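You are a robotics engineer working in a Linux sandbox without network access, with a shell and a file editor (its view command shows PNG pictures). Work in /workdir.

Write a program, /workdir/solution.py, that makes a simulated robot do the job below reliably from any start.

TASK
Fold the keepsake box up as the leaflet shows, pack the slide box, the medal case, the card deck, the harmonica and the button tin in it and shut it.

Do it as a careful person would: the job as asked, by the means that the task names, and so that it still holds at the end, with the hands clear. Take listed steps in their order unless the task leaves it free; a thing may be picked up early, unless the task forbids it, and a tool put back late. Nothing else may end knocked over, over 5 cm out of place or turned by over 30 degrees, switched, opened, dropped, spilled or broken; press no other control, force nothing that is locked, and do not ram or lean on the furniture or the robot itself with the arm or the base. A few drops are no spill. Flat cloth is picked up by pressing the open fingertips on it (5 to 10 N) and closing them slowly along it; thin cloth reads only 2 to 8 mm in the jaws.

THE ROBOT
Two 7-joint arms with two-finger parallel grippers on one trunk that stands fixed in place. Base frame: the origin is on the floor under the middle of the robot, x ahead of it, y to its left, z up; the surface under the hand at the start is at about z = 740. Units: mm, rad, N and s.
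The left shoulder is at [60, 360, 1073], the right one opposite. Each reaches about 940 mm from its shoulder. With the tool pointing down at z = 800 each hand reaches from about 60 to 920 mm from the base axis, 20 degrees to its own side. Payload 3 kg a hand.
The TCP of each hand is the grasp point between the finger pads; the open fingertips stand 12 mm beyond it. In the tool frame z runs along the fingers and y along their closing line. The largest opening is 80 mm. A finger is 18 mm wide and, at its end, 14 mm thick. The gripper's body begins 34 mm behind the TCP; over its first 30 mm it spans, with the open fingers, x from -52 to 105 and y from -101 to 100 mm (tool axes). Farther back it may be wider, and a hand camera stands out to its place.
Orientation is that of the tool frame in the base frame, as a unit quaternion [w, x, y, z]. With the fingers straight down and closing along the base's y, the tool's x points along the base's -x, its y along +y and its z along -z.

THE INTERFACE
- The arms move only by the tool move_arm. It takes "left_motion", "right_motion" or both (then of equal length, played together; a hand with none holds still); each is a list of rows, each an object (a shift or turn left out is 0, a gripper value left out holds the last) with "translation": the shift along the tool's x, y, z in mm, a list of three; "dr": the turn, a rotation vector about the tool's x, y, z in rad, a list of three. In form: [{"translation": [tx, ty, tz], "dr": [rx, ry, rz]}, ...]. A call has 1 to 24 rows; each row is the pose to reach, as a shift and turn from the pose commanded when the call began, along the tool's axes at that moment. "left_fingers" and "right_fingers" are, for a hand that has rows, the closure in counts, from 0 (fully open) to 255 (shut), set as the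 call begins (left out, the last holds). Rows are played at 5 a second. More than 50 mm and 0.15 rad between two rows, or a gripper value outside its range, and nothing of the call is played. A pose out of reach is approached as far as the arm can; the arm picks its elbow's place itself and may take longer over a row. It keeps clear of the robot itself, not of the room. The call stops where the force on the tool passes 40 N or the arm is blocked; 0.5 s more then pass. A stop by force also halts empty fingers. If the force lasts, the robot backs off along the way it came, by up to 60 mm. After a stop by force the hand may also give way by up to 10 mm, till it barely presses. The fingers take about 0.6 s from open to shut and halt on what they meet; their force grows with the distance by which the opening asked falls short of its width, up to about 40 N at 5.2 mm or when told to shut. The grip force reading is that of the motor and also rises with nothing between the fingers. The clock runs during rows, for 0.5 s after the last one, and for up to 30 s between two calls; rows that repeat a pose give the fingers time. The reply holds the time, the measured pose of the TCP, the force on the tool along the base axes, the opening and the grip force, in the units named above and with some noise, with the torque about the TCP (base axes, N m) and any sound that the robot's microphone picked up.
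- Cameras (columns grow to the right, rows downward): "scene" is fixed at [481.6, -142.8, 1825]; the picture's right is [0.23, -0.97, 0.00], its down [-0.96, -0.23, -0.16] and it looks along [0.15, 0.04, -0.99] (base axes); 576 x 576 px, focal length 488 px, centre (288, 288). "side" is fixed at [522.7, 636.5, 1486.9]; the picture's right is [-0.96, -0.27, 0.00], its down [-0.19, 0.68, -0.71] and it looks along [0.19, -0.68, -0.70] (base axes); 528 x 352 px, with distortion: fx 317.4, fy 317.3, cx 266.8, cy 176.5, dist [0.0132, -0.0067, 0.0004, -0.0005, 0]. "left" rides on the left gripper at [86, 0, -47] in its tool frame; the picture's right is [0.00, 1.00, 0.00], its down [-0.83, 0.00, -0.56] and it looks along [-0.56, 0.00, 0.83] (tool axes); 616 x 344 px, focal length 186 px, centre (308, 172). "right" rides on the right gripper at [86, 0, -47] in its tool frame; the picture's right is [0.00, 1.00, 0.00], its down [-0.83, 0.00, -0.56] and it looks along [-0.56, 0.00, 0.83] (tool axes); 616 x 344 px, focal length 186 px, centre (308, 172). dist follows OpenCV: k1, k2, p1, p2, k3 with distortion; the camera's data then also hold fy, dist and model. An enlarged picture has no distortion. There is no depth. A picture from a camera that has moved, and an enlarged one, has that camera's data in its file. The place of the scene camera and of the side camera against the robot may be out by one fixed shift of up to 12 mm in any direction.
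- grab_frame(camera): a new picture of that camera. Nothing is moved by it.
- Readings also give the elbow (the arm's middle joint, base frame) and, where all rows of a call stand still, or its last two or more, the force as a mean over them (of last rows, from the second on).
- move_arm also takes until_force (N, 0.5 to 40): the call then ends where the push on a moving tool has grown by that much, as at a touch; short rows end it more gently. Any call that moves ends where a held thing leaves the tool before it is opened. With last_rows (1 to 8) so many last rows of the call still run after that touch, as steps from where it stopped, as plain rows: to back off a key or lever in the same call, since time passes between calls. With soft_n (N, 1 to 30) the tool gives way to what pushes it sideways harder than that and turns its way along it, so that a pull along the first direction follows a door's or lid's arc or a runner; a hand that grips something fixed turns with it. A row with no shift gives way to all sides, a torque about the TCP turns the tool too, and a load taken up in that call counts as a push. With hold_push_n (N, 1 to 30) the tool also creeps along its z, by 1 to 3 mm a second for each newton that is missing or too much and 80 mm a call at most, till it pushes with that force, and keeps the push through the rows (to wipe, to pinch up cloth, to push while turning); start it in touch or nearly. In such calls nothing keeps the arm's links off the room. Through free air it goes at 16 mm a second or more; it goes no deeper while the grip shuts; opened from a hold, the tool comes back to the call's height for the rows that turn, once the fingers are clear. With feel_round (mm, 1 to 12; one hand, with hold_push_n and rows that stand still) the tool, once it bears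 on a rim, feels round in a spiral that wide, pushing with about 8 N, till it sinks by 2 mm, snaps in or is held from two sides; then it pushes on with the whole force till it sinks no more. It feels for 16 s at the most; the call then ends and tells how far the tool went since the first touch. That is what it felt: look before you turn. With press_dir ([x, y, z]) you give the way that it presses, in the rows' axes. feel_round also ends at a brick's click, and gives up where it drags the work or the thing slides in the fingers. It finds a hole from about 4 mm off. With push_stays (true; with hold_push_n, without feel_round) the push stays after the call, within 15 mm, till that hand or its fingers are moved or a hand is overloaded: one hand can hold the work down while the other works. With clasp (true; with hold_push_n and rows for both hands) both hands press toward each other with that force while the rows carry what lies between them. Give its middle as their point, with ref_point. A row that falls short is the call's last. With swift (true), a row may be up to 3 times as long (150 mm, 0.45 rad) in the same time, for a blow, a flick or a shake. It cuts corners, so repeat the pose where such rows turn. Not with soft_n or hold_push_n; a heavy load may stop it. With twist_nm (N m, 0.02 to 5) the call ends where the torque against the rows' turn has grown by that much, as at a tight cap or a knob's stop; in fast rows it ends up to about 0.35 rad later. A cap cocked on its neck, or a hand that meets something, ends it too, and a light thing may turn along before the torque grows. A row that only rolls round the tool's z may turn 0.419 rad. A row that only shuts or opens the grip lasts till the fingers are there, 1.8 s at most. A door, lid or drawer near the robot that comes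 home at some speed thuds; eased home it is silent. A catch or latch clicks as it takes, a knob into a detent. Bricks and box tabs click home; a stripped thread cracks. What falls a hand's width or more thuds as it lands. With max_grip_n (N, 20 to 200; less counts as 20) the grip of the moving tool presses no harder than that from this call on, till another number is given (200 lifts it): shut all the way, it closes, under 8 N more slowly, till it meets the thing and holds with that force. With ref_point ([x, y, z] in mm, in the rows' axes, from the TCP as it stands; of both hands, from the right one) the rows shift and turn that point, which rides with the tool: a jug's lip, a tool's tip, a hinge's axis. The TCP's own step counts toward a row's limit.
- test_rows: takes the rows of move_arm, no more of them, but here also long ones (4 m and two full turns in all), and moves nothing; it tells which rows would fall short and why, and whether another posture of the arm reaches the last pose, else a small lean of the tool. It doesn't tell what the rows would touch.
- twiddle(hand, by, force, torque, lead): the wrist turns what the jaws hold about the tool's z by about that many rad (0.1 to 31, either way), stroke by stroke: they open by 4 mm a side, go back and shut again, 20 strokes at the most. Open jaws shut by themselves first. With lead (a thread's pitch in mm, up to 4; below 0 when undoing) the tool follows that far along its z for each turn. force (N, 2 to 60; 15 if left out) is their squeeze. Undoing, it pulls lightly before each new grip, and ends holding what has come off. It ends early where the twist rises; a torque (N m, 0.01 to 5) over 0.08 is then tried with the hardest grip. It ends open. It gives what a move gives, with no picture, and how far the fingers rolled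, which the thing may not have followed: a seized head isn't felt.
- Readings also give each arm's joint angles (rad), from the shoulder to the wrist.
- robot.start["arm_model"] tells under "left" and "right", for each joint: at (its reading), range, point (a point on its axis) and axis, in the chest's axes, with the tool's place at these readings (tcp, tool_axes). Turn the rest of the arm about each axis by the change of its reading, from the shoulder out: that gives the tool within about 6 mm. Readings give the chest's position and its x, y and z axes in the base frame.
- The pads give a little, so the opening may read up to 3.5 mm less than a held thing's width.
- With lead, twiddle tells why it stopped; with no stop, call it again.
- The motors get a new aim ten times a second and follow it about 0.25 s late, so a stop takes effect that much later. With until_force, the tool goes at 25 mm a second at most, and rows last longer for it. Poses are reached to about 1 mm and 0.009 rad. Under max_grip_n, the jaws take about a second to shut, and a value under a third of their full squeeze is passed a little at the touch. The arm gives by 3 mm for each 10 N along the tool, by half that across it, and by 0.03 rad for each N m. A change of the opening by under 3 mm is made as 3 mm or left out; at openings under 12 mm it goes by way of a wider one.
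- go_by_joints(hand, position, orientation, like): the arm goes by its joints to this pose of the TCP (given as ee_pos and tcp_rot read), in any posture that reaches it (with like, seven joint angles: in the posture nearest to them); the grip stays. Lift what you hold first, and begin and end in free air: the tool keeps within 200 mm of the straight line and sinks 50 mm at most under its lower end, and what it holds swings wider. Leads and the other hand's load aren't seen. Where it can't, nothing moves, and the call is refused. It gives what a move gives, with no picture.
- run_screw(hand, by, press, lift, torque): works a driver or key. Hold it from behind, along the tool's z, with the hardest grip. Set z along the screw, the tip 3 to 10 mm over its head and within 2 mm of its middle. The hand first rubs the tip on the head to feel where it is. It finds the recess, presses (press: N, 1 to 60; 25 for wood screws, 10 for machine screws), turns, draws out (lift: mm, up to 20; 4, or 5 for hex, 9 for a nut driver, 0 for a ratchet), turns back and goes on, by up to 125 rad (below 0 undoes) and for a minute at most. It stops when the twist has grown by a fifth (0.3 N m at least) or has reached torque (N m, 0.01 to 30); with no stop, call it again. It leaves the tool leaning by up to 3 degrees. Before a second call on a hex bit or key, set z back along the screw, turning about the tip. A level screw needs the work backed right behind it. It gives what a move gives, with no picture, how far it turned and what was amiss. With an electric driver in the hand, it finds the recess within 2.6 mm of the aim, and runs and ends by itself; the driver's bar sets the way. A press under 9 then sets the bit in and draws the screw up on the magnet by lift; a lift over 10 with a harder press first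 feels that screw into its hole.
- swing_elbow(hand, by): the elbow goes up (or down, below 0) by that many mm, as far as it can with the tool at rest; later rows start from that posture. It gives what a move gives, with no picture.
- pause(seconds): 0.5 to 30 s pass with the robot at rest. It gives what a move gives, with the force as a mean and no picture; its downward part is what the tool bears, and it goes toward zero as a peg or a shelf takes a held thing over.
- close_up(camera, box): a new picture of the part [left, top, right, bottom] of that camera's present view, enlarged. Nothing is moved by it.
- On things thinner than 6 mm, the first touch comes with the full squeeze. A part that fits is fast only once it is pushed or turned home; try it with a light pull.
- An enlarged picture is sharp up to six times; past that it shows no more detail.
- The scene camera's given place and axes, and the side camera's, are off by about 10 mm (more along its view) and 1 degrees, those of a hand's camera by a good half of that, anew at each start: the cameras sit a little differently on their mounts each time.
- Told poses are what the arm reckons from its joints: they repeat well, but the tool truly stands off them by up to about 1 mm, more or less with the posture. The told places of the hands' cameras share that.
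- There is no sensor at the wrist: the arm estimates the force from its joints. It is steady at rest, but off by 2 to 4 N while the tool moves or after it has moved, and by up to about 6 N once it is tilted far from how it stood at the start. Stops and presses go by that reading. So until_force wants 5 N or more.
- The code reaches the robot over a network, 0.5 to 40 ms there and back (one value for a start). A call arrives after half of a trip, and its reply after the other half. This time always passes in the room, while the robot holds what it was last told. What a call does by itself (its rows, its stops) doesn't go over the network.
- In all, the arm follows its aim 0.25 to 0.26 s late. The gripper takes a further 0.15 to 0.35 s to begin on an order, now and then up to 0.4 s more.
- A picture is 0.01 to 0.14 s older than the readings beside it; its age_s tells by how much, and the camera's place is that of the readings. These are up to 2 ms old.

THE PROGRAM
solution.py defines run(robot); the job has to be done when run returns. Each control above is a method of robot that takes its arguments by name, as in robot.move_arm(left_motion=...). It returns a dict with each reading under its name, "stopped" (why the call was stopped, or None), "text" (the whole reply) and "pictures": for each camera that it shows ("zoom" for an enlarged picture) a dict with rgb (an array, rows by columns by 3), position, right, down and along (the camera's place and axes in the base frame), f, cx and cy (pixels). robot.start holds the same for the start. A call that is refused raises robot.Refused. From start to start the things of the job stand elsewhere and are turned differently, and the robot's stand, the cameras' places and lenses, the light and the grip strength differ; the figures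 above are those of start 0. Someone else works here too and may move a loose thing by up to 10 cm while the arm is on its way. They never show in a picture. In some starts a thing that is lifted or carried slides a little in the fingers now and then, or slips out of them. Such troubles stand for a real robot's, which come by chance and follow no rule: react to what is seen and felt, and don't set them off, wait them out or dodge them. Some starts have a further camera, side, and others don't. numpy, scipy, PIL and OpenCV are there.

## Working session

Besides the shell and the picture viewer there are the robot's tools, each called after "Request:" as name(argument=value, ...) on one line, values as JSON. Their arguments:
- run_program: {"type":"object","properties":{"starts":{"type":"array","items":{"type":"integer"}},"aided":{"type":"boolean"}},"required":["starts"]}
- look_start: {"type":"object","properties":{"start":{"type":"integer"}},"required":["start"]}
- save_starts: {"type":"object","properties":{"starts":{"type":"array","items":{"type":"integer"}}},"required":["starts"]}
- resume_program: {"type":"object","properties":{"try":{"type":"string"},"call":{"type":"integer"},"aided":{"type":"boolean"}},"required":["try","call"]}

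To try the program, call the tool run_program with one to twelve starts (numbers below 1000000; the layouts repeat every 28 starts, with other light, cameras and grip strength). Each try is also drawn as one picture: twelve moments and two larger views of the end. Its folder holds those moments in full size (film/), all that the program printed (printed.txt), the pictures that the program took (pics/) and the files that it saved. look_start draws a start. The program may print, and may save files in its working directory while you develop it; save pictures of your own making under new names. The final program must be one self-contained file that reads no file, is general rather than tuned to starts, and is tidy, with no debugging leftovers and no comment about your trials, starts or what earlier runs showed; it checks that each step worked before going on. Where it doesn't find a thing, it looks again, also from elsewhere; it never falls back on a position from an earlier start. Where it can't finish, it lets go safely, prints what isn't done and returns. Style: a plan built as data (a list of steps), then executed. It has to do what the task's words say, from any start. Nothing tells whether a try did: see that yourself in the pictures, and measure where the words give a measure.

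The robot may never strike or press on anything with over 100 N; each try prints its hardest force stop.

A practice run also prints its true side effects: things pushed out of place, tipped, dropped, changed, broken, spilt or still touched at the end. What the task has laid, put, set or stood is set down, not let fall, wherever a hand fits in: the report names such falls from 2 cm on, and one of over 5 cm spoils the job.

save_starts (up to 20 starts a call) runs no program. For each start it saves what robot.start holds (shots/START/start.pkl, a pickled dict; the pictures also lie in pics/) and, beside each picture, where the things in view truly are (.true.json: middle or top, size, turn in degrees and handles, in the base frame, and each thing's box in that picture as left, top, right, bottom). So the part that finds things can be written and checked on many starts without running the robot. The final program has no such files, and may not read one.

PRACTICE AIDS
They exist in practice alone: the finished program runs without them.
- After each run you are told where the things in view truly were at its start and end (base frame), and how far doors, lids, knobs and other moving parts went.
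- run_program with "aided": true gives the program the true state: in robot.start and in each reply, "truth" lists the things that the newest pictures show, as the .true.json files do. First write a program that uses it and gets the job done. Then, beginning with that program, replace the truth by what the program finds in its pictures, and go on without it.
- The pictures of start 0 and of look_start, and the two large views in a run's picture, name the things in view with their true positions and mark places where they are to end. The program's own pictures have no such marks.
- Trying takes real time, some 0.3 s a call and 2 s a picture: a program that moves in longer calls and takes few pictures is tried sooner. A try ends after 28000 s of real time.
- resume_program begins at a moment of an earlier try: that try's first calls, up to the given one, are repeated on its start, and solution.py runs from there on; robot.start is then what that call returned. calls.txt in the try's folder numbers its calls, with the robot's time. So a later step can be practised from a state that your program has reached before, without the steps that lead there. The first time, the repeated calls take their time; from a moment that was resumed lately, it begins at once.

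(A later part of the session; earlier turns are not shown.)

```bash
cd /workdir; cat src/c_vision.py src/d_things.py
```

```text
# ---------------------------------------------------------------------------------- the eyes

NEAR = 20.0                          # what lies nearer to a camera's plane than this is not drawn
CARD_WARMTH, CARD_GREEN = 0.54, 0.07    # the colour of card


class Camera:
    """A hand's camera: how it sits off its told place, and its colour cast."""

    def __init__(self):
        self.mount = np.zeros(6)
        self.cast = np.zeros(2)


class View:
    """A picture of a hand's camera, with its colours as warmth (red over blue) and green."""

    def __init__(self, picture, camera, flip, tool, gap, load=()):
        self.camera = camera
        self.origin = flip @ picture['position']
        self.axes = np.array([picture['right'], picture['down'], picture['along']]) @ flip
        self.f = picture['f']
        self.centre = np.array([picture['cx'], picture['cy']]) - 0.5
        smooth = cv2.GaussianBlur(np.asarray(picture['rgb'], np.float32), (0, 0), 0.7)
        red, green, blue = np.moveaxis(np.log(smooth + 4), 2, 0)
        self.hues = red - blue, green - (red + blue) / 2
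        self.shape = red.shape
        self.free = ~self.hidden(tool, gap, load)
        self.classify()

    def classify(self):
        self.warmth, self.green = (hue - np.float32(cast) for hue, cast in zip(self.hues, self.camera.cast))
        self.card = (self.warmth > 0.3) & (self.green > -0.02) & (self.green < 0.22) & self.free
        self.table = (self.warmth < -0.04) & (self.green > -0.015) & (self.green < 0.14) & self.free
        evidence = np.where(self.card, 1, np.where(self.table, -1, -0.4 * self.free)).astype(np.float32)
        self.evidence = cv2.resize(evidence, None, fx=0.5, fy=0.5, interpolation=cv2.INTER_AREA)

    def balance(self, state):
        """Take the camera's colour cast from the card of the blank."""
        on_blank = (self.draw(faces(state)) > 0) & self.card
        if on_blank.sum() > 500:
            self.camera.cast = np.array([np.median(hue[on_blank]) for hue in self.hues]) - [CARD_WARMTH, CARD_GREEN]
            self.classify()

    def hidden(self, tool, gap, load):
        """The part of the picture that the hand's own fingers, and its load, may hide."""
        parts = [[(x, side * (gap / 2 + y), z) for x in (-14, 14) for y, z in ((-4, 16), (18, 16), (-4, -40), (34, -40))]
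                 for side in (-1, 1)]
        mask = np.zeros(self.shape, np.uint8)
        for corners in parts + [load]:
            self.fill(mask, self.project(tool[0] + np.reshape(corners, (-1, 3)) @ tool[1].T)[0])
        return mask > 0

    def lens(self, mount=None):
        mount = self.camera.mount if mount is None else mount
        axes = Rotation.from_rotvec(mount[3:], degrees=True).as_matrix() @ self.axes
        return self.origin + mount[:3] @ self.axes, axes

    def project(self, points, mount=None):
        """The pixels of points, and whether each lies before the camera."""
        origin, axes = self.lens(mount)
        local = (points - origin) @ axes.T
        return self.centre + self.f * local[..., :2] / np.maximum(local[..., 2:], NEAR), local[..., 2] > NEAR

    def ground(self, pixels, height=0.0):
        """The points at that height over the table which show at pixels."""
        origin, axes = self.lens()
        rays = np.insert((pixels - self.centre) / self.f, 2, 1.0, axis=-1) @ axes
        return origin + rays * (TABLE + height - origin[2]) / np.minimum(rays[..., 2:], -0.05)

    @staticmethod
    def fill(mask, pixels):
        if len(pixels) > 2:
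            cv2.fillConvexPoly(mask, cv2.convexHull(np.int32(np.clip(pixels, -1900, 1900) * 16)), 1, shift=4)

    @staticmethod
    def sample(image, pixels):
        pixels = np.float32(pixels).reshape(len(pixels), -1, 2)
        return cv2.remap(np.float32(image), pixels[..., 0], pixels[..., 1], cv2.INTER_LINEAR)

    def draw(self, points, scale=1.0):
        """The blank's silhouette, from the rim points of its two faces."""
        pixels, seen = self.project(points)
        pixels = (pixels + 0.5) * scale - 0.5
        mask = np.zeros(np.int32(np.multiply(self.shape, scale)), np.uint8)
        for part in RIM_PARTS:
            self.fill(mask, pixels[:, part][seen[:, part]])
        return mask

    def overlap(self, points):
        """How well the silhouette covers what looks like card, and nothing else."""
        return float((self.evidence * self.draw(points, 0.5)).sum())

    def outline(self, state, search):
        """Rim points on the silhouette, each with the edge that the picture shows near it."""
        points = faces(state)
        mask = self.draw(points)
        pixels, seen = self.project(points)
        middle = pixels.mean(axis=0)
        frames = unfold(state)
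        way = self.project(place(frames, RIM_POINT + RIM_WAY, RIM_PANEL))[0] - self.project(points.mean(axis=0))[0]
        normal = way[:, ::-1] * [1, -1] / (np.linalg.norm(way, axis=1, keepdims=True) + 1e-9)
        spread = abs(((pixels[1] - middle) * normal).sum(axis=1, keepdims=True))
        covered = [self.sample(mask, middle + s * (spread + 2.5) * normal)[:, 0] > 0.05 for s in (1, -1)]
        normal[covered[0]] *= -1
        upper = ((pixels[1] - pixels[0]) * normal).sum(axis=1) > 0
        edge = np.where(upper[:, None], pixels[1], pixels[0])
        inside = ((edge > search + 3) & (edge < np.array(self.shape[::-1]) - search - 4)).all(axis=1)
        keep = np.flatnonzero(seen.all(axis=0) & inside & (covered[0] != covered[1]) & ~RIM_CORNER)
        offsets = np.arange(-search - 2, search + 2.1, 0.5)
        line = edge[keep, None] + offsets[:, None] * normal[keep, None]
        if len(keep):
            free = self.sample(self.free, line).min(axis=1) > 0.5
            keep, line = keep[free], line[free]
        if not len(keep):
            return None
        warmth, card = self.sample(self.warmth, line), self.sample(self.card, line)
        level = warmth - (CARD_WARMTH + np.clip(warmth[:, 4:].min(axis=1, keepdims=True), -0.35, 0.15)) / 2
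        crossing = (level[:, 3:-4] > 0) & (level[:, 4:-3] <= 0) & (card[:, :-7] > 0.5) & (card[:, 7:] < 0.5)
        best = np.where(crossing, abs(offsets[3:-4] + 0.25), 99).argmin(axis=1) + 3
        row = np.arange(len(keep))
        a, b = level[row, best], level[row, best + 1]
        offset = offsets[best] + 0.5 * a / np.maximum(a - b, 1e-6)
        found = crossing.any(axis=1)
        local = RIM_POINT[keep] + np.where(upper[keep], HALF_CARD, -HALF_CARD)[:, None] * UP
        return Edges(self, local, RIM_PANEL[keep], normal[keep],
                     (edge[keep] * normal[keep]).sum(axis=1) + np.where(found, offset, 0), found)


class Edges(namedtuple('Edges', 'view points panels normals levels found')):
    def misfit(self, frames, mount=None):
        """By how many pixels the edges seen lie outside the model's."""
        pixels, _ = self.view.project(place(frames, self.points, self.panels), mount)
        return self.levels - (pixels * self.normals).sum(axis=1)


def ascend(score, start, steps, halvings):
    """A nearby maximum of score, by trying each of the steps both ways, then smaller ones."""
    best, top = np.array(start, float), score(start)
    for scale in 0.5 ** np.arange(halvings + 1):
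        for _ in range(12):
            before = top
            for step in steps:
                for sign in (scale, -scale):
                    value = score(best + sign * step)
                    if value > top:
                        best, top = best + sign * step, value
                        break
            if top == before:
                break
    return best, top


def coarse_pose(views, state, step, halvings):
    """Shift and turn the blank till its silhouette covers the card."""
    local = (faces(state) - [state[0], state[1], 0]) @ rz(state[2])

    def score(pose):
        points = local @ rz(pose[2]).T + [pose[0], pose[1], 0]
        return sum(view.overlap(points) for view in views)

    along = unit(state[2])
    steps = [np.array([step, 0, 0]), np.array([0, step, 0]), np.array([0, 0, step / 4]),
             np.array([*(along * step), step / 4])]
    pose, top = ascend(score, state[:3], steps, halvings)
    return np.concatenate([pose, state[3:]]), top


def coarse_angles(views, state, hinge, low, high):
    """The state with the hinge at each angle where the silhouette covers the card well, the best first."""
    trials = np.tile(state, (int((high - low) / 4) + 1, 1))
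    trials[:, INDEX[hinge]] = low + 4 * np.arange(len(trials))
    scores = np.array([sum(view.overlap(points) for view in views) for points in map(faces, trials)])
    scores -= 0.05 * abs(trials - state).sum(axis=1)
    padded = np.pad(scores, 1, constant_values=-np.inf)
    peaks = np.flatnonzero((scores >= padded[:-2]) & (scores > padded[2:]))
    return trials[peaks[np.argsort(-scores[peaks])]]


def fine_fit(views, state, doubt, camera=None):
    """Fit the state, which is known to within doubt, to the edges; given a camera, its mount too.

    Returns the state and the share of the silhouette that fits.
    """
    size = len(state)
    values = np.concatenate([state, camera.mount if camera else np.zeros(6)])
    prior = np.concatenate([state, np.zeros(6)])
    doubt = np.concatenate([doubt, [6, 6, 6, 1, 1, 1] if camera else np.zeros(6)])
    free = np.flatnonzero(doubt)
    share = 0.0

    def misfit(edges, values):
        frames = unfold(values[:size])
        return np.concatenate([e.misfit(frames, values[size:] if camera else None) for e in edges])

    for search in (7, 5, 3, 3):
        edges = [e for e in (view.outline(values[:size], search) for view in views) if e]
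        if not edges:
            return values[:size], 0.0
        found = np.concatenate([e.found for e in edges])
        error = misfit(edges, values)
        slopes = np.stack([error - misfit(edges, values + 0.1 * np.eye(len(values))[i]) for i in free], axis=1) / 0.1
        change = np.zeros(len(free))
        for scale in (search / 2, search / 4, search / 4):
            weights = found / (1 + ((error - slopes @ change) / scale) ** 2) ** 2
            change = np.linalg.solve((slopes.T * weights) @ slopes + np.diag(doubt[free] ** -2.0),
                                     (slopes.T * weights) @ error + (prior - values)[free] / doubt[free] ** 2)
        values[free] += change
        if camera:
            camera.mount = values[size:].copy()
        share = float((found & (abs(error - slopes @ change) < 1.2)).sum() / max(len(found), 30))
    return values[:size], share


def pose_doubt(shift=30.0, spin=10.0):
    return np.concatenate([[shift, shift, spin], np.zeros(len(HINGES))])


def search_blank(views, state):
    """Look for the blank all over the views, however it is turned."""
    pixels = [np.argwhere(view.card[::4, ::4])[:, ::-1] * 4.0 for view in views]
    points = np.concatenate([view.ground(p) for view, p in zip(views, pixels)])
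    points = points[(abs(points[:, 0] - 650) < 300) & (abs(points[:, 1]) < 600)]
    if len(points) < 50:
        return state, 0.0
    trials = []
    for yaw in range(0, 360, 30):
        trial = state.copy()
        trial[:3] = *(np.median(points, axis=0) - rz(yaw) @ [0, 90, 0])[:2], yaw
        trials.append(coarse_pose(views, trial, 40.0, 1))
    best = sorted(trials, key=lambda trial: -trial[1])[:4]
    state = max((coarse_pose(views, trial[0], 10.0, 1) for trial in best), key=lambda trial: trial[1])[0]
    state[2] = wrap(state[2])
    return fine_fit(views, state, pose_doubt())


# ----------------------------------------------------------------------------- the keepsakes

Thing = namedtuple('Thing', 'length width height spot')     # spot: x, y and yaw in the box
THINGS = {
    'medal case': Thing(70, 44, 20, (43, 42, 90)),
    'harmonica': Thing(100, 27, 19, (-35, 69, 0)),
    'slide box': Thing(75, 54, 21, (38, -39, 90)),
    'card deck': Thing(88, 56, 18, (-39, -35, 0)),
    'button tin': Thing(50, 50, 20, (-41, 24, 90)),
}
COLOURS = {
    'medal case': lambda warmth, green: (warmth < -0.1) & (green + 0.12 * warmth < -0.06),
    'slide box': lambda warmth, green: (warmth > 0.55) & (green > 0.23),
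    'card deck': lambda warmth, green: (warmth > 0.45) & (green < -0.17),
    'button tin': lambda warmth, green: (warmth < 0.45) & (green > 0.19),
}


def is_round(name):
    return THINGS[name].length == THINGS[name].width


def radius(name):
    thing = THINGS[name]
    return thing.width / 2 if is_round(name) else float(np.hypot(thing.length, thing.width)) / 2


def body(name, pose, floor=0.0, margin=0.0):
    """The corners of a keepsake that lies at pose (x, y, yaw), floor above the table."""
    thing = THINGS[name]
    half = np.array([thing.length, thing.width]) / 2 + margin
    if is_round(name):
        ring = [unit(angle) * half for angle in range(0, 360, 20)]
    else:
        ring = [half * signs for signs in ((1, 1), (-1, 1), (-1, -1), (1, -1))]
    corners = np.array([(x, y, z) for z in (0, thing.height) for x, y in ring])
    return corners @ rz(pose[2]).T + [pose[0], pose[1], TABLE + floor]


def footprint(name, pose):
    """Points all over the part of the table that a keepsake covers."""
    thing = THINGS[name]
    grid = np.array([(x, y) for x in np.linspace(-0.5, 0.5, 7) for y in np.linspace(-0.5, 0.5, 5)])
    if is_round(name):
        grid /= np.maximum(1, 2 * np.linalg.norm(grid, axis=1, keepdims=True))
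    return grid * [thing.length, thing.width] @ rz(pose[2])[:2, :2].T + pose[:2]


def colour_of(view, name, plain):
    """The pixels that have the keepsake's colour. The harmonica's are those that no other thing has."""
    if name in COLOURS:
        return COLOURS[name](view.warmth, view.green) & view.free
    for other in COLOURS:
        patches = cv2.morphologyEx(np.uint8(colour_of(view, other, plain)), cv2.MORPH_OPEN, np.ones((4, 4)))
        plain = plain | (cv2.dilate(cv2.morphologyEx(patches, cv2.MORPH_CLOSE, np.ones((11, 11))), np.ones((5, 5))) > 0)
    return ~plain & view.free


def fit_thing(view, name, colour, plain, start, floor):
    """The pose near start at which the keepsake's silhouette covers its colour, and how well."""
    around = view.project(body('button tin', (*start, 0), floor, radius(name) + 10))[0]
    low, high = np.int32(np.clip([around.min(axis=0), around.max(axis=0)], 0, None))
    window = np.s_[low[1]:high[1], low[0]:high[0]]
    colour, plain, free = colour[window], plain[window], view.free[window]
    if not colour.size:
        return None, 0.0
    evidence = np.where(colour, 1, np.where(plain, -1, 0.3 * free)).astype(np.float32)

    def mask(pose, margin=0.0):
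        drawn = np.zeros(evidence.shape, np.uint8)
        view.fill(drawn, view.project(body(name, pose, floor, margin))[0] - low)
        return drawn

    def score(pose):
        return float((evidence * mask(pose)).sum())

    steps, yaws = (np.diag([6.0, 6.0, 0])[:2], [0]) if is_round(name) else (np.diag([6.0, 6.0, 12.0]), [0, 45, 90, 135])
    trials = [ascend(score, np.array([*start, yaw]), steps, 1) for yaw in yaws]
    pose, top = ascend(score, max(trials, key=lambda trial: trial[1])[0], steps / 2, 3)
    ring = (mask(pose, 20) > 0) & (mask(pose, 7) == 0) & free
    area = cv2.contourArea(cv2.convexHull(np.float32(view.project(body(name, pose, floor))[0])))
    if area < 60 or not ring.any():
        return None, 0.0
    return pose, top / area - float(colour[ring].mean()) - float((~plain[ring]).mean())


def find_thing(view, name, state, edge, allowed, floor=0.0):
    """The keepsake's pose in the view, among the places that allowed accepts, and how well it fits."""
    thing = THINGS[name]
    plain = view.table | (view.card & (cv2.dilate(view.draw(faces(state)), np.ones((9, 9))) > 0))
    plain |= view.ground(np.stack(np.indices(view.shape)[::-1], axis=-1))[..., 0] < edge + 3
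    colour = colour_of(view, name, plain)
    blobs = cv2.morphologyEx(np.uint8(colour), cv2.MORPH_OPEN, np.ones((2, 2) if name in COLOURS else (4, 4)))
    blobs = cv2.morphologyEx(blobs, cv2.MORPH_CLOSE, np.ones((7, 7) if name in COLOURS else (3, 3)))
    colour = colour | (blobs > 0)
    starts = []
    for contour in cv2.findContours(blobs, cv2.RETR_LIST, cv2.CHAIN_APPROX_NONE)[0]:
        ground = view.ground(cv2.convexHull(contour)[:, 0].astype(float), floor + thing.height / 2)[:, :2]
        size = cv2.contourArea(np.float32(ground)) / (thing.length * thing.width)
        middle = (ground.min(axis=0) + ground.max(axis=0)) / 2
        if 0.2 < size < 5 and allowed(middle):
            starts.append((abs(np.log(size / 1.5)), middle))
    starts.sort(key=lambda start: start[0])
    fits = [fit_thing(view, name, colour, plain, middle, floor) for _, middle in starts[:5]]
    return max(fits, key=lambda fit: fit[1], default=(None, 0.0))
```

```bash
cd /workdir; cat dev/wrap.py dev/off.py dev/kin.py dev/mock.py dev/mk.py dev/ed.py dev/clr.py
```

```text
# ======================================================================= development wrapper
import pickle, time, base64, traceback
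np.set_printoptions(precision=1, suppress=True, linewidth=200)
_LOG = open('log.txt', 'w')
_REC = open('rec.pkl', 'wb')
_G = {}
_ABBR = {'front wall': 'FW', 'wall top': 'WT', 'inner wall': 'IW', 'back wall': 'BW', 'lid': 'LID', 'flap': 'FL',
         'near side': 'NS', 'far side': 'FS', 'near front ear': 'nfe', 'far front ear': 'ffe', 'near back ear': 'nbe',
         'far back ear': 'fbe', 'near wing': 'NW', 'far wing': 'FWg'}


def _log(*a):
    p = _G['proxy']
    print(f"#{p.n} {p.t:.0f}s", *a, file=_LOG, flush=True)


def _rec(**k):
    pickle.dump(dict(k, n=_G['proxy'].n), _REC); _REC.flush()


class _Proxy:
    def __init__(s, robot, n):
        s.r, s.n, s.start, s.Refused, s.fresh, s.t = robot, n, robot.start, robot.Refused, {}, robot.start['time_s']
        s.take(robot.start)

    def take(s, r):
        s.t = r.get('time_s', s.t)
        if r.get('truth'):
            s.fresh = {t['name']: t for t in r['truth']}

    def __getattr__(s, name):
        f = getattr(s.r, name)

        def call(**kw):
            s.n += 1
            try:
                r = f(**kw)
            except s.Refused as e:
                _log('REFUSED', name, e); raise
            s.take(r)
            extra = {k: v for k, v in r.items() if k not in s.start and k not in ('truth', 'text') and not any(w in k for w in ('allow', 'mean force', 'taken', 'stops so far', 'stopped in', 'still pressing'))}
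            if name == 'move_arm':
                h = 'left' if 'left_motion' in kw else 'right'
                _rec(kind='move', hand=h, t=s.t, pos=r[h + '_ee_pos'], rot=r[h + '_tcp_rot'], F=r[h + '_contact_force'], gap=r[h + '_finger_gap'],
                     gf=r[h + '_finger_force'], q={x: r[x + '_joint angles'] for x in HANDS}, truth=_tstr(), stopped=r['stopped'],
                     opts={k: v for k, v in kw.items() if 'motion' not in k}, rows=len(kw[h + '_motion']))
            if r.get('stopped'):
                _log('  STOP', name, r['stopped'][:95], '|', _tstr())
            if extra:
                _log('  extra', str(extra)[:260])
            return r
        return call


def _mirrored():
    return 'job' in _G and _G['job'].arms.flip[1, 1] < 0


def _true():
    f = _G['proxy'].fresh
    st = np.full(3 + len(HINGES), np.nan)
    m = _mirrored()
    if 'keepsake box' in f:
        t = f['keepsake box']
        st[:3] = t['centre'][0], t['centre'][1], t['yaw']
        if m:
            st[1:3] = -st[1], wrap(180 - st[2])
    for h in HINGES:
        n = h.replace('near', 'right' if m else 'left').replace('far', 'left' if m else 'right').replace('wing', 'lid wing').replace('flap', 'lid flap')
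        if 'keepsake box ' + n in f:
            st[INDEX[h]] = f['keepsake box ' + n]['now']
    return st


def _true_thing(name):
    t = _G['proxy'].fresh.get(name)
    if not t:
        return np.full(3, np.nan)
    return np.array([t['centre'][0], t['centre'][1], t['yaw']]) * ([1, -1, -1] if _mirrored() else 1)


def _tstr():
    t = _true()
    tilt = _G['proxy'].fresh.get('keepsake box', {}).get('tilt', 0)
    return f"T {t[0]:.0f} {t[1]:.0f} {t[2]:.0f} " + (f'tilt{tilt} ' if tilt else '') + ' '.join(f'{_ABBR[h]}={t[INDEX[h]]:.0f}' for h in HINGES if abs(t[INDEX[h]]) > 0.9)


def _cmp(state):
    t = _true()
    e = state - t
    return (f"at {state[0]:.0f} {state[1]:.0f} {state[2]:.1f} err {e[0]:.1f} {e[1]:.1f} {wrap(e[2]):.1f} | " +
            ' '.join(f'{_ABBR[h]}={state[INDEX[h]]:.0f}/{t[INDEX[h]]:.0f}' for h in HINGES if abs(t[INDEX[h]]) > 0.9 or abs(state[INDEX[h]]) > 0.9))


def _hook(cls, name, before=None, after=None):
    f = getattr(cls, name)

    def g(self, *a, **k):
        ctx = before(self, *a, **k) if before else None
        r = f(self, *a, **k)
        if after:
            x = after(self, ctx, r, *a, **k)
            if x is not None:
                return x
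        return r
    setattr(cls, name, g)


def _view_after(self, ctx, r, picture, camera, flip, tool, gap, load=()):
    self.n = _G['proxy'].n
    _rec(kind='view', picture={k: v for k, v in picture.items() if k != 'rgb'}, mount=camera.mount.copy(), cast=camera.cast.copy(), flip=flip, tool=tool,
         gap=gap, load=load, true=_true(), things={n: _true_thing(n) for n in THINGS})


_hook(View, '__init__', after=_view_after)
_fine = fine_fit


def fine_fit(*a, **k):
    r = _fine(*a, **k)
    _G.setdefault('shares', []).append(round(r[1], 2))
    return r


def _measure_before(self, views, spans=None):
    _G['shares'] = []
    return self.blank.state.copy(), time.process_time()


def _measure_after(self, ctx, ok, views, spans=None):
    _rec(kind='measure', views=[v.n for v in views], prior=ctx[0], spans=spans, state=self.blank.state.copy(), ok=ok, true=_true(), shares=_G['shares'])
    _log('  measure', 'ok' if ok else 'FAILED', _G['shares'], f'{time.process_time() - ctx[1]:.1f}s', _cmp(self.blank.state))
    if CHEAT:
        t = _true()
        e = abs(self.blank.state - t)
        bad = e > np.r_[4, 6, 2, np.full(len(HINGES), 9)]
        if bad.any() or not ok:
            _log('  CHEAT', [(['x', 'y', 'yaw'] + HINGES)[i] for i in np.flatnonzero(bad)])
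            self.blank.state = np.where(bad, t, self.blank.state)
            return True


_hook(Bench, 'measure', _measure_before, _measure_after)


def _sight_after(self, ctx, ok, name, views, allowed, floor=0.0):
    t = _true_thing(name)
    p = self.places.get(name, np.full(3, np.nan))
    _rec(kind='sight', views=[v.n for v in views], name=name, floor=floor, place=p, ok=ok, true=t, state=self.blank.state.copy(), before=ctx)
    _log('  sight', name, 'ok' if ok else 'FAILED', p, 'err', np.r_[p[:2] - t[:2], wrap(p[2] - t[2], 180)], _G.get('fits'))


def _sight_before(self, name, *a, **k):
    _G['fits'] = []
    return self.places.get(name)


_hook(Bench, 'sight', _sight_before, _sight_after)
_find = find_thing


def find_thing(*a, **k):
    r = _find(*a, **k)
    _G.setdefault('fits', []).append(round(r[1], 2))
    return r


def _clear(*a, **k):
    _G['shares'] = []


_hook(Bench, 'find_blank', _clear, lambda self, c, r: _log('  found', _G['shares'], _cmp(self.blank.state)))
_hook(Bench, 'tune_camera', _clear, lambda self, c, r, hand: _log('  tuned', hand, _G['shares'], _cmp(self.blank.state), 'mount', self.cameras[hand].mount.round(2).tolist(), 'cast', self.cameras[hand].cast.round(2).tolist(), 'gain', round(self.gain[hand], 2)))
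_hook(Bench, 'survey', None, lambda self, c, r: _log('  edge', self.edge, 'work', self.work.state[:3]))


def _trace(cls, name):
    def brief(a):
        return [np.round(x, 1).tolist() if isinstance(x, (np.ndarray, float)) else x for x in a if isinstance(x, (str, int, float, np.ndarray))]
    _hook(cls, name, lambda self, *a, **k: _log(' >', name, *brief(a)), lambda self, c, r, *a, **k: _log(' <', name, *brief([r]), _tstr()))


for _c, _names in TRACE(globals()):
    for _n in _names.split():
        _trace(_c, _n)


def _save(job, number):
    d = {k: v for k, v in job.__dict__.items() if k not in ('arms', 'cameras', 'blank', 'work')}
    _rec(kind='step', number=number, title=PLAN[number][0], job=d, blank=job.blank.state, work=job.work.state, cams={h: c.__dict__ for h, c in job.cameras.items()},
         arms={k: v for k, v in job.arms.__dict__.items() if k not in ('robot', 'reply')})


_carry = carry_out


def run(robot):
    saved = pickle.loads(base64.b64decode(RESUME)) if RESUME else None
    if saved:
        def _far(s):
            a = s['arms']
            return sum(np.linalg.norm(a['flip'] @ a['aim'][h][0] - robot.start[a['name'][h] + '_ee_pos']) for h in HANDS)
        saved = min(saved, key=_far)
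    proxy = _G['proxy'] = _Proxy(robot, saved['n'] if saved else 0)
    job = _G['job'] = Job(proxy)
    first = 0
    if saved:
        job.__dict__.update(saved['job']); job.arms.__dict__.update(saved['arms'])
        job.blank.state, job.work.state = saved['blank'], saved['work']
        for h in HANDS:
            job.cameras[h].__dict__.update(saved['cams'][h])
        titles = [s[0] for s in PLAN]
        first = titles.index(FROM or saved['title'])
    t0 = time.time()
    for number, (title, action, *arguments) in enumerate(PLAN):
        if number < first:
            continue
        _save(job, number)
        if UNTIL and title.startswith(UNTIL):
            print('until', title, f'call {proxy.n} t {proxy.t:.0f} real {time.time() - t0:.0f}'); return
        _log('STEP', number, title, f'(real {time.time() - t0:.0f})')
        try:
            _carry(job, getattr(Job, action.__name__), arguments)
        except (GiveUp, robot.Refused) as why:
            _log('GAVE UP', why)
            print('GAVE UP', title, why, f'call {proxy.n} t {proxy.t:.0f}')
            job.let_go()
            return
        except Exception:
            _log('CRASH', traceback.format_exc())
            print('CRASH', title, traceback.format_exc()[-400:])
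            return
    _log('DONE', _tstr())
    print('DONE', f'call {proxy.n} t {proxy.t:.0f} real {time.time() - t0:.0f}')
"""offline helpers: from off import *"""
import sys,glob,pickle,json,os
import numpy as np,cv2
from PIL import Image
np.set_printoptions(precision=1,suppress=True,linewidth=200)
exec(''.join(open(f).read() for f in sorted(glob.glob('/workdir/src/[a-z]_*.py'))))
class Run:
    def __init__(s,name):
        s.d=glob.glob(f'/workdir/runs/{name}')[0] if glob.glob(f'/workdir/runs/{name}') else glob.glob(f'/workdir/runs/{name}*')[0]
        s.r=[]
        with open(s.d+'/rec.pkl','rb') as f:
            while True:
                try: s.r.append(pickle.load(f))
                except EOFError: break
        s.vr={r['n']:r for r in s.r if r['kind']=='view'}
        files=sorted((f for f in glob.glob(s.d+'/pics/*.json') if f.endswith(('left.json','right.json'))),key=lambda f:int(os.path.basename(f).split('_')[0]))
        files=[(f,json.load(open(f))) for f in files]
        s.file={}
        for n,r in s.vr.items():
            for i,(f,j) in enumerate(files):
                if np.abs(np.array(j['position'])-r['picture']['position']).max()<0.12 and np.abs(np.array(j['along'])-r['picture']['along']).max()<2e-3:
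                    s.file[n]=f[:-5]+'.png'; files=files[i+1:]; break
    def of(s,kind): return [r for r in s.r if r['kind']==kind]
    def rgb(s,n): return np.array(Image.open(s.file[n]).convert('RGB'))
    def view(s,n,cam=None):
        r=s.vr[n]
        if cam is None:
            cam=Camera(); cam.mount=r['mount'].copy(); cam.cast=r['cast'].copy()
        v=View(dict(r['picture'],rgb=s.rgb(n)),cam,r['flip'],r['tool'],r['gap'],r['load']); v.rgb=s.rgb(n); v.n=n; v.rec=r
        return v
    def moves(s,a,b):
        for r in s.of('move'):
            if a<=r['n']<=b:
                print(f"#{r['n']} {r['hand'][0]} rows{r['rows']}",np.array(r['pos'])-[0,0,740],'F',np.array(r['F']),f"g{r['gap']:.1f} gf{r['gf']:.0f}",{k.replace('_fingers',''):(round(80*(1-v/255),1) if 'fingers' in k else v) for k,v in r['opts'].items() if k!='press_dir'},r['truth'],'STOP' if r['stopped'] else '')
def overlay(v,state,k=2,things=()):
    im=cv2.resize(v.rgb,None,fx=k,fy=k,interpolation=cv2.INTER_CUBIC)
    if state is not None:
        px,seen=v.project(faces(state)[1])
        for part in RIM_PARTS:
            if seen[part].all(): cv2.polylines(im,[np.int32(((px[part]+.5)*k-.5)*16)],True,(0,0,255),1,cv2.LINE_AA,4)
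        e=v.outline(state,5)
        if e:
            m=e.misfit(unfold(state)); p,_=v.project(place(unfold(state),e.points,e.panels))
            for q,nn,mm,f in zip(p,e.normals,m,e.found):
                cv2.circle(im,tuple(np.int32((q+nn*mm+.5)*k)),2,(0,255,0) if f and abs(mm)<1.2 else (255,0,0) if f else (255,0,255),-1)
    for name,pose,floor in things:
        cv2.polylines(im,[np.int32(cv2.convexHull(np.float32(v.project(body(name,pose,floor))[0]))*k+k/2)],True,(255,0,255),1)
    cv2.putText(im,str(v.n),(5,20),0,.7,(255,255,0),2)
    return im
def sheet(ims,cols=2,out='/workdir/tmp/m.png'):
    ims=list(ims)
    while len(ims)%cols: ims.append(np.zeros_like(ims[0]))
    Image.fromarray(np.vstack([np.hstack(ims[i:i+cols]) for i in range(0,len(ims),cols)])).save(out)
import numpy as np,pickle
from scipy.spatial.transform import Rotation as Rot
np.set_printoptions(precision=2,suppress=True,linewidth=160)
def rz(a): return Rot.from_euler('z',a,degrees=True).as_matrix()
def rv(axis,a):
    axis=np.array(axis,float); return Rot.from_rotvec(axis/np.linalg.norm(axis)*np.radians(a)).as_matrix()
DOWN=np.diag([-1.,1.,-1.])
M=pickle.load(open('/workdir/shots/0/start.pkl','rb'))['arm_model']
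def rod(a,t):
    K=np.array([[0,-a[2],a[1]],[a[2],0,-a[0]],[-a[1],a[0],0]]); return np.eye(3)+np.sin(t)*K+(1-np.cos(t))*K@K
class Arm:
    def __init__(s,h):
        m=M[h]; s.q0=np.array(m['at']); s.lim=np.array(m['range']); s.pt=np.array(m['point'])+[0,0,1073]; s.ax=np.array(m['axis']); s.ax/=np.linalg.norm(s.ax,axis=1)[:,None]
        s.tcp=np.array(m['tcp'])+[0,0,1073]; s.T=np.array(m['tool_axes']).T; s.h=h
    def fk(s,q):
        R=np.eye(3);t=np.zeros(3);P=[];A=[]
        for i in range(7):
            P.append(R@s.pt[i]+t);A.append(R@s.ax[i])
            Ri=rod(s.ax[i],q[i]-s.q0[i]); t=t+R@(s.pt[i]-Ri@s.pt[i]); R=R@Ri
        return R@s.tcp+t,R@s.T,np.array(P),np.array(A)
    def ik(s,p,R,q,it=60,null=0.15):
        q=np.array(q,float); mid=s.lim.mean(1); half=(s.lim[:,1]-s.lim[:,0])/2
        for k in range(it):
            t,T,P,A=s.fk(q)
            e=np.r_[(p-t)/300,Rot.from_matrix(R@T.T).as_rotvec()]
            J=np.vstack([np.cross(A,t-P).T/300,A.T])
            Ji=J.T@np.linalg.inv(J@J.T+1e-3*np.eye(6))
            g=-((q-mid)/half)**5*(null if k<it-12 else 0)*3
            dq=Ji@e+(np.eye(7)-Ji@J)@g
            dq*=min(1,0.4/max(abs(dq).max(),1e-9))
            q=np.clip(q+dq,s.lim[:,0],s.lim[:,1])
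        t,T,P,A=s.fk(q)
        err=np.linalg.norm(p-t)+300*Rot.from_matrix(R@T.T).magnitude()
        return q,err,np.minimum(q-s.lim[:,0],s.lim[:,1]-q)
    def spheres(s,q):
        t,T,P,A=s.fk(q); S=[]
        def cap(a,b,r):
            for u in np.linspace(0,1,max(2,int(np.linalg.norm(b-a)/30))): S.append(np.r_[a+(b-a)*u,r])
        cap(P[1],P[2],65);cap(P[3]-A[3]*50,P[3]+A[3]*50,65)
        e=P[4]-A[4]*np.sign(A[4]@(P[4]-P[3]))*384
        cap(e,P[4],62); cap(P[5]-A[5]*70,P[5]+A[5]*70,55)
        cap(t-T[:,2]*260,t-T[:,2]*130,52)
        for z in (-55,-75): cap(t+T@[0,-75,z],t+T@[0,75,z],30)
        cap(t+T@[90,0,-50],t+T@[20,0,-95],20);cap(t+T@[-38,0,-55],t+T@[-38,0,-85],18)
        return np.array(S)
ARM={h:Arm(h) for h in ('left','right')}
def clearance(ql,qr):
    a=ARM['left'].spheres(ql);b=ARM['right'].spheres(qr)
    D=np.linalg.norm(a[:,None,:3]-b[None,:,:3],axis=2)-a[:,None,3]-b[None,:,3]
    i,j=np.unravel_index(D.argmin(),D.shape); return D.min(),a[i,:3],b[j,:3]
if __name__=='__main__':
    for h,q,p in (('left',[0.634, 0.73, 0.12, 1.51, -0.103, 0.906, 0.979],[591.4, -115.5, 875.8]),('right',[-0.159, 1.326, 0.935, 0.766, -0.929, 1.346, 0.248],[839.1, -197.5, 856.7])):
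        print(ARM[h].fk(q)[0],p)
    print(clearance([0.634, 0.73, 0.12, 1.51, -0.103, 0.906, 0.979],[-0.159, 1.326, 0.935, 0.766, -0.929, 1.346, 0.248]))
    A=ARM['right']
    # min joint margin (deg) for right arm, tilt about y (outward +) and tilt about x (lean to the right +)
    for y in (-250,-100,50):
      for x in (470,620,780):
        print('pos',x,y)
        for tx in (0,25,45):
            row=[]
            for ty in (-60,-45,-30,-15,0,15,30,45,60):
                R=rv([1,0,0],tx)@rv([0,1,0],-ty)@DOWN
                q,e,m=A.ik(np.array([x,y,760.]),R,A.q0)
                row.append('  x ' if e>3 else f'{np.degrees(m[:6].min()):3.0f}{"abcdefg"[m[:6].argmin()]}')
            print('  lean',tx,' '.join(row))
"""dry run: python3 dev/mock.py START EDGE -> catches crashes, reach limits and arm-arm nearness"""
import sys; sys.path.insert(0,'/workdir/dev')
import kin,json,pickle,glob,numpy as np
G={}
exec(''.join(open(f).read() for f in sorted(glob.glob('/workdir/src/[a-z]_*.py'))),G); globals().update({k:v for k,v in G.items() if not k.startswith('__')})
def dry(start,edge):
    tr={t['name']:t for t in json.load(open(f'/workdir/shots/{start}/pics/000_scene.true.json'))['things']}
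    S=pickle.load(open(f'/workdir/shots/{start}/start.pkl','rb'))
    W={'step':'','worst':{}}
    def note(kind,val,info):
        k=(W['step'],kind)
        if k not in W['worst'] or val>W['worst'][k][0]: W['worst'][k]=(val,info)
    class Robot:
        class Refused(Exception): pass
        def __init__(s):
            s.start=S; s.r={k:v for k,v in S.items() if k not in('pictures','arm_model')}; s.q={h:np.array(S[h+'_joint angles']) for h in HANDS}; s.n=0; s.t=0
        def pause(s,seconds): s.t+=seconds; return dict(s.r)
        def move_arm(s,**k):
            h='left' if 'left_motion' in k else 'right'; rows=k[h+'_motion']; assert 1<=len(rows)<=24
            w,x,y,z=s.r[h+'_tcp_rot']; R=Rotation.from_quat([x,y,z,w]).as_matrix(); p=np.array(s.r[h+'_ee_pos']); last=(p,R)
            s.t+=len(rows)*.2+.5
            for row in rows:
                P=p+R@row['translation']; Q=R@Rotation.from_rotvec(row['dr']).as_matrix()
                if np.linalg.norm(P-last[0])>50 or Rotation.from_matrix(last[1].T@Q).magnitude()>.15: note('LONG ROW',1,(np.linalg.norm(P-last[0]),Rotation.from_matrix(last[1].T@Q).magnitude()))
                if np.linalg.norm(P-last[0])>2 or abs(last[1]-Q).max()>.02:
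                    s.q[h],e,m=kin.ARM[h].ik(P,Q,s.q[h],it=16)
                    if e>3: s.q[h],e,m=kin.ARM[h].ik(P,Q,s.q[h],it=60)
                    if e>3: note('reach '+h,e,P.round().tolist())
                    c=kin.clearance(s.q['left'],s.q['right'])[0]
                    if c<60: note('near',-c,P.round().tolist())
                last=P,Q
            s.r[h+'_ee_pos']=P; x,y,z,w=Rotation.from_matrix(Q).as_quat(); s.r[h+'_tcp_rot']=[w,x,y,z]
            if h+'_fingers' in k: s.r[h+'_finger_gap']=W.get('width',0) if k.get('max_grip_n')==20 else 80*(1-k[h+'_fingers']/255)
            s.r['heard']='click, click' if W['step'].startswith('roll') else ''
            return dict(s.r)
    robot=Robot(); job=Job(robot); b=tr['keepsake box']; m=abs(b['yaw'])>90
    job.view=lambda hand:None
    job.measure=lambda views,spans=None:True
    job.sight=lambda *a,**k:True
    job.gain={h:3 for h in HANDS}; job.edge=edge
    job.blank.state[:3]=b['centre'][0],b['centre'][1],b['yaw']
    if m: job.arms.mirror(); job.blank.state[1:3]=-b['centre'][1],wrap(180-b['yaw'])
    job.places={n:np.array([*tr[n]['centre'][:2],tr[n]['yaw']])*([1,-1,-1] if m else 1) for n in THINGS}
    job.bare=(GRID[...,0]>edge)&(GRID[...,0]<960)&(abs(GRID[...,1])<620)&~((GRID[...,0]>edge+370)&(abs(GRID[...,1])<200))
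    G['search_blank']=lambda views,state:(state,1); G['coarse_pose']=lambda v,s,*a:(s,1); G['fine_fit']=lambda v,s,*a:(s,1)
    class V:
        def balance(s,st): pass
    job.view=lambda hand:V()
    def wrapm(cls,name,pre=None,post=None):
        f=ORIG.setdefault((cls,name),getattr(cls,name))
        def g(self,*a,**k):
            if pre: pre(self,*a,**k)
            r=f(self,*a,**k)
            if post: post(self,*a,**k)
            return r
        setattr(cls,name,g)
    def setang(v): job.blank[W['panel']]=v
    wrapm(Job,'raise_panel',lambda s,n,*a:W.update(panel=n))
    wrapm(Pinch,'climb',post=lambda s,*a:setang(job.blank[W['panel']]+18))
    wrapm(Pinch,'sweep',post=lambda s,g,*a:setang(min(g*SET,74 if job.blank[W['panel']]<45 and 'wing' not in W['panel'] else 99)))
    wrapm(Job,'press_over',post=lambda s,h,c,*a:job.blank.__setitem__('near side' if c.out[0]<0 else 'far side',93))
    wrapm(Job,'take',lambda s,h,n:W.update(width=THINGS[n].width-1),lambda s,h,n:print('   take',n,h,s.places[n].round()) if W['step'][:4]!='pack' else None)
    wrapm(Job,'drag',lambda s,k,h,t,l:W.update(width=t,t=t))
    wrapm(Job,'clear_way',post=lambda s:W.update(width=W.get('t',3)))
    for n in('raise_front','raise_lid'): wrapm(Job,n,lambda s:W.update(width=3))
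    for title,action,*a in PLAN:
        W['step']=title
        if title=='find the blank': continue
        if title=='find the keepsakes': job.choose_work_place(); continue
        try: carry_out(job,getattr(Job,action.__name__),a)
        except GiveUp as e: print('GIVEUP',title,e); break
    print(start,'edge',edge,'time',round(robot.t))
    for k,v in W['worst'].items(): print('  ',k,round(v[0]),v[1])
ORIG={}
for a in sys.argv[1:]:
    s,e=a.split(':'); dry(int(s),float(e))
"""mk.py [until=TITLE] [cheat=1] [resume=RUN:STEPNO] [from=TITLE] [extra=file] -> solution.py with the dev wrapper"""
import sys,glob,pickle,base64,py_compile
a=dict(x.split('=',1) for x in sys.argv[1:])
src=''.join(open(f).read() for f in sorted(glob.glob('/workdir/src/[a-z]_*.py')))
def records(d):
    out=[]
    with open(d+'/rec.pkl','rb') as f:
        while True:
            try: out.append(pickle.load(f))
            except EOFError: return out
res=''
if 'resume' in a:
    rs=[]
    for part in a['resume'].split(','):
        run,step=part.split(':')
        d=(glob.glob(f'/workdir/runs/{run}') or glob.glob(f'/workdir/runs/{run}*'))[0]
        rec=records(d)
        r=[r for r in rec if r['kind']=='step' and r['number']==int(step)][0]
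        print('resume',d.split('/')[-1],'call',r['n'],r['title'])
        rs.append(r)
    res=base64.b64encode(pickle.dumps(rs)).decode()
head=f"\n\nUNTIL={a.get('until','')!r}\nCHEAT={int(a.get('cheat',0))}\nFROM={a.get('from','')!r}\nRESUME={res!r}\n"
head+=open('/workdir/dev/trace.py').read()
extra=open('/workdir/dev/'+a['extra']).read() if 'extra' in a else ''
open(a.get('out','/workdir/solution.py'),'w').write(src+head+open('/workdir/dev/wrap.py').read()+extra)
py_compile.compile(a.get('out','/workdir/solution.py'),doraise=True)
def sub(f,old,new,count=1):
    p='/workdir/src/'+f if '/' not in f else f
    s=open(p).read()
    assert s.count(old)>=1, ('missing',f,old[:70])
    assert count!=1 or s.count(old)==1, ('ambiguous',f,old[:70])
    open(p,'w').write(s.replace(old,new))
def between(f,start,end,new):
    p='/workdir/src/'+f if '/' not in f else f
    s=open(p).read(); a=s.index(start); b=s.index(end,a+1) if end else len(s)
    open(p,'w').write(s[:a]+new+s[b:])
"""clr.py RUN [limit] : calls where the arms come close"""
import sys
from off import *
import kin
r=Run(sys.argv[1]); lim=float(sys.argv[2]) if len(sys.argv)>2 else 50
steps=[(s['n'],s['number']) for s in r.of('step')]
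best={}
for m in r.of('move'):
    c,a,b=kin.clearance(m['q']['left'],m['q']['right'])
    st=max([k for n,k in steps if n<m['n']],default=0)
    if c<lim and len(sys.argv)>3: print(m['n'],st,m['hand'],f'{c:.0f}',a,b,'elb',kin.ARM['left'].fk(m['q']['left'])[2][3],kin.ARM['right'].fk(m['q']['right'])[2][3])
    if c<best.get(st,(lim,))[0]: best[st]=(c,m['n'],a,b)
for st,(c,n,a,b) in best.items(): print('step',st,f'#{n} {c:.0f}',a.round(),b.round())
```

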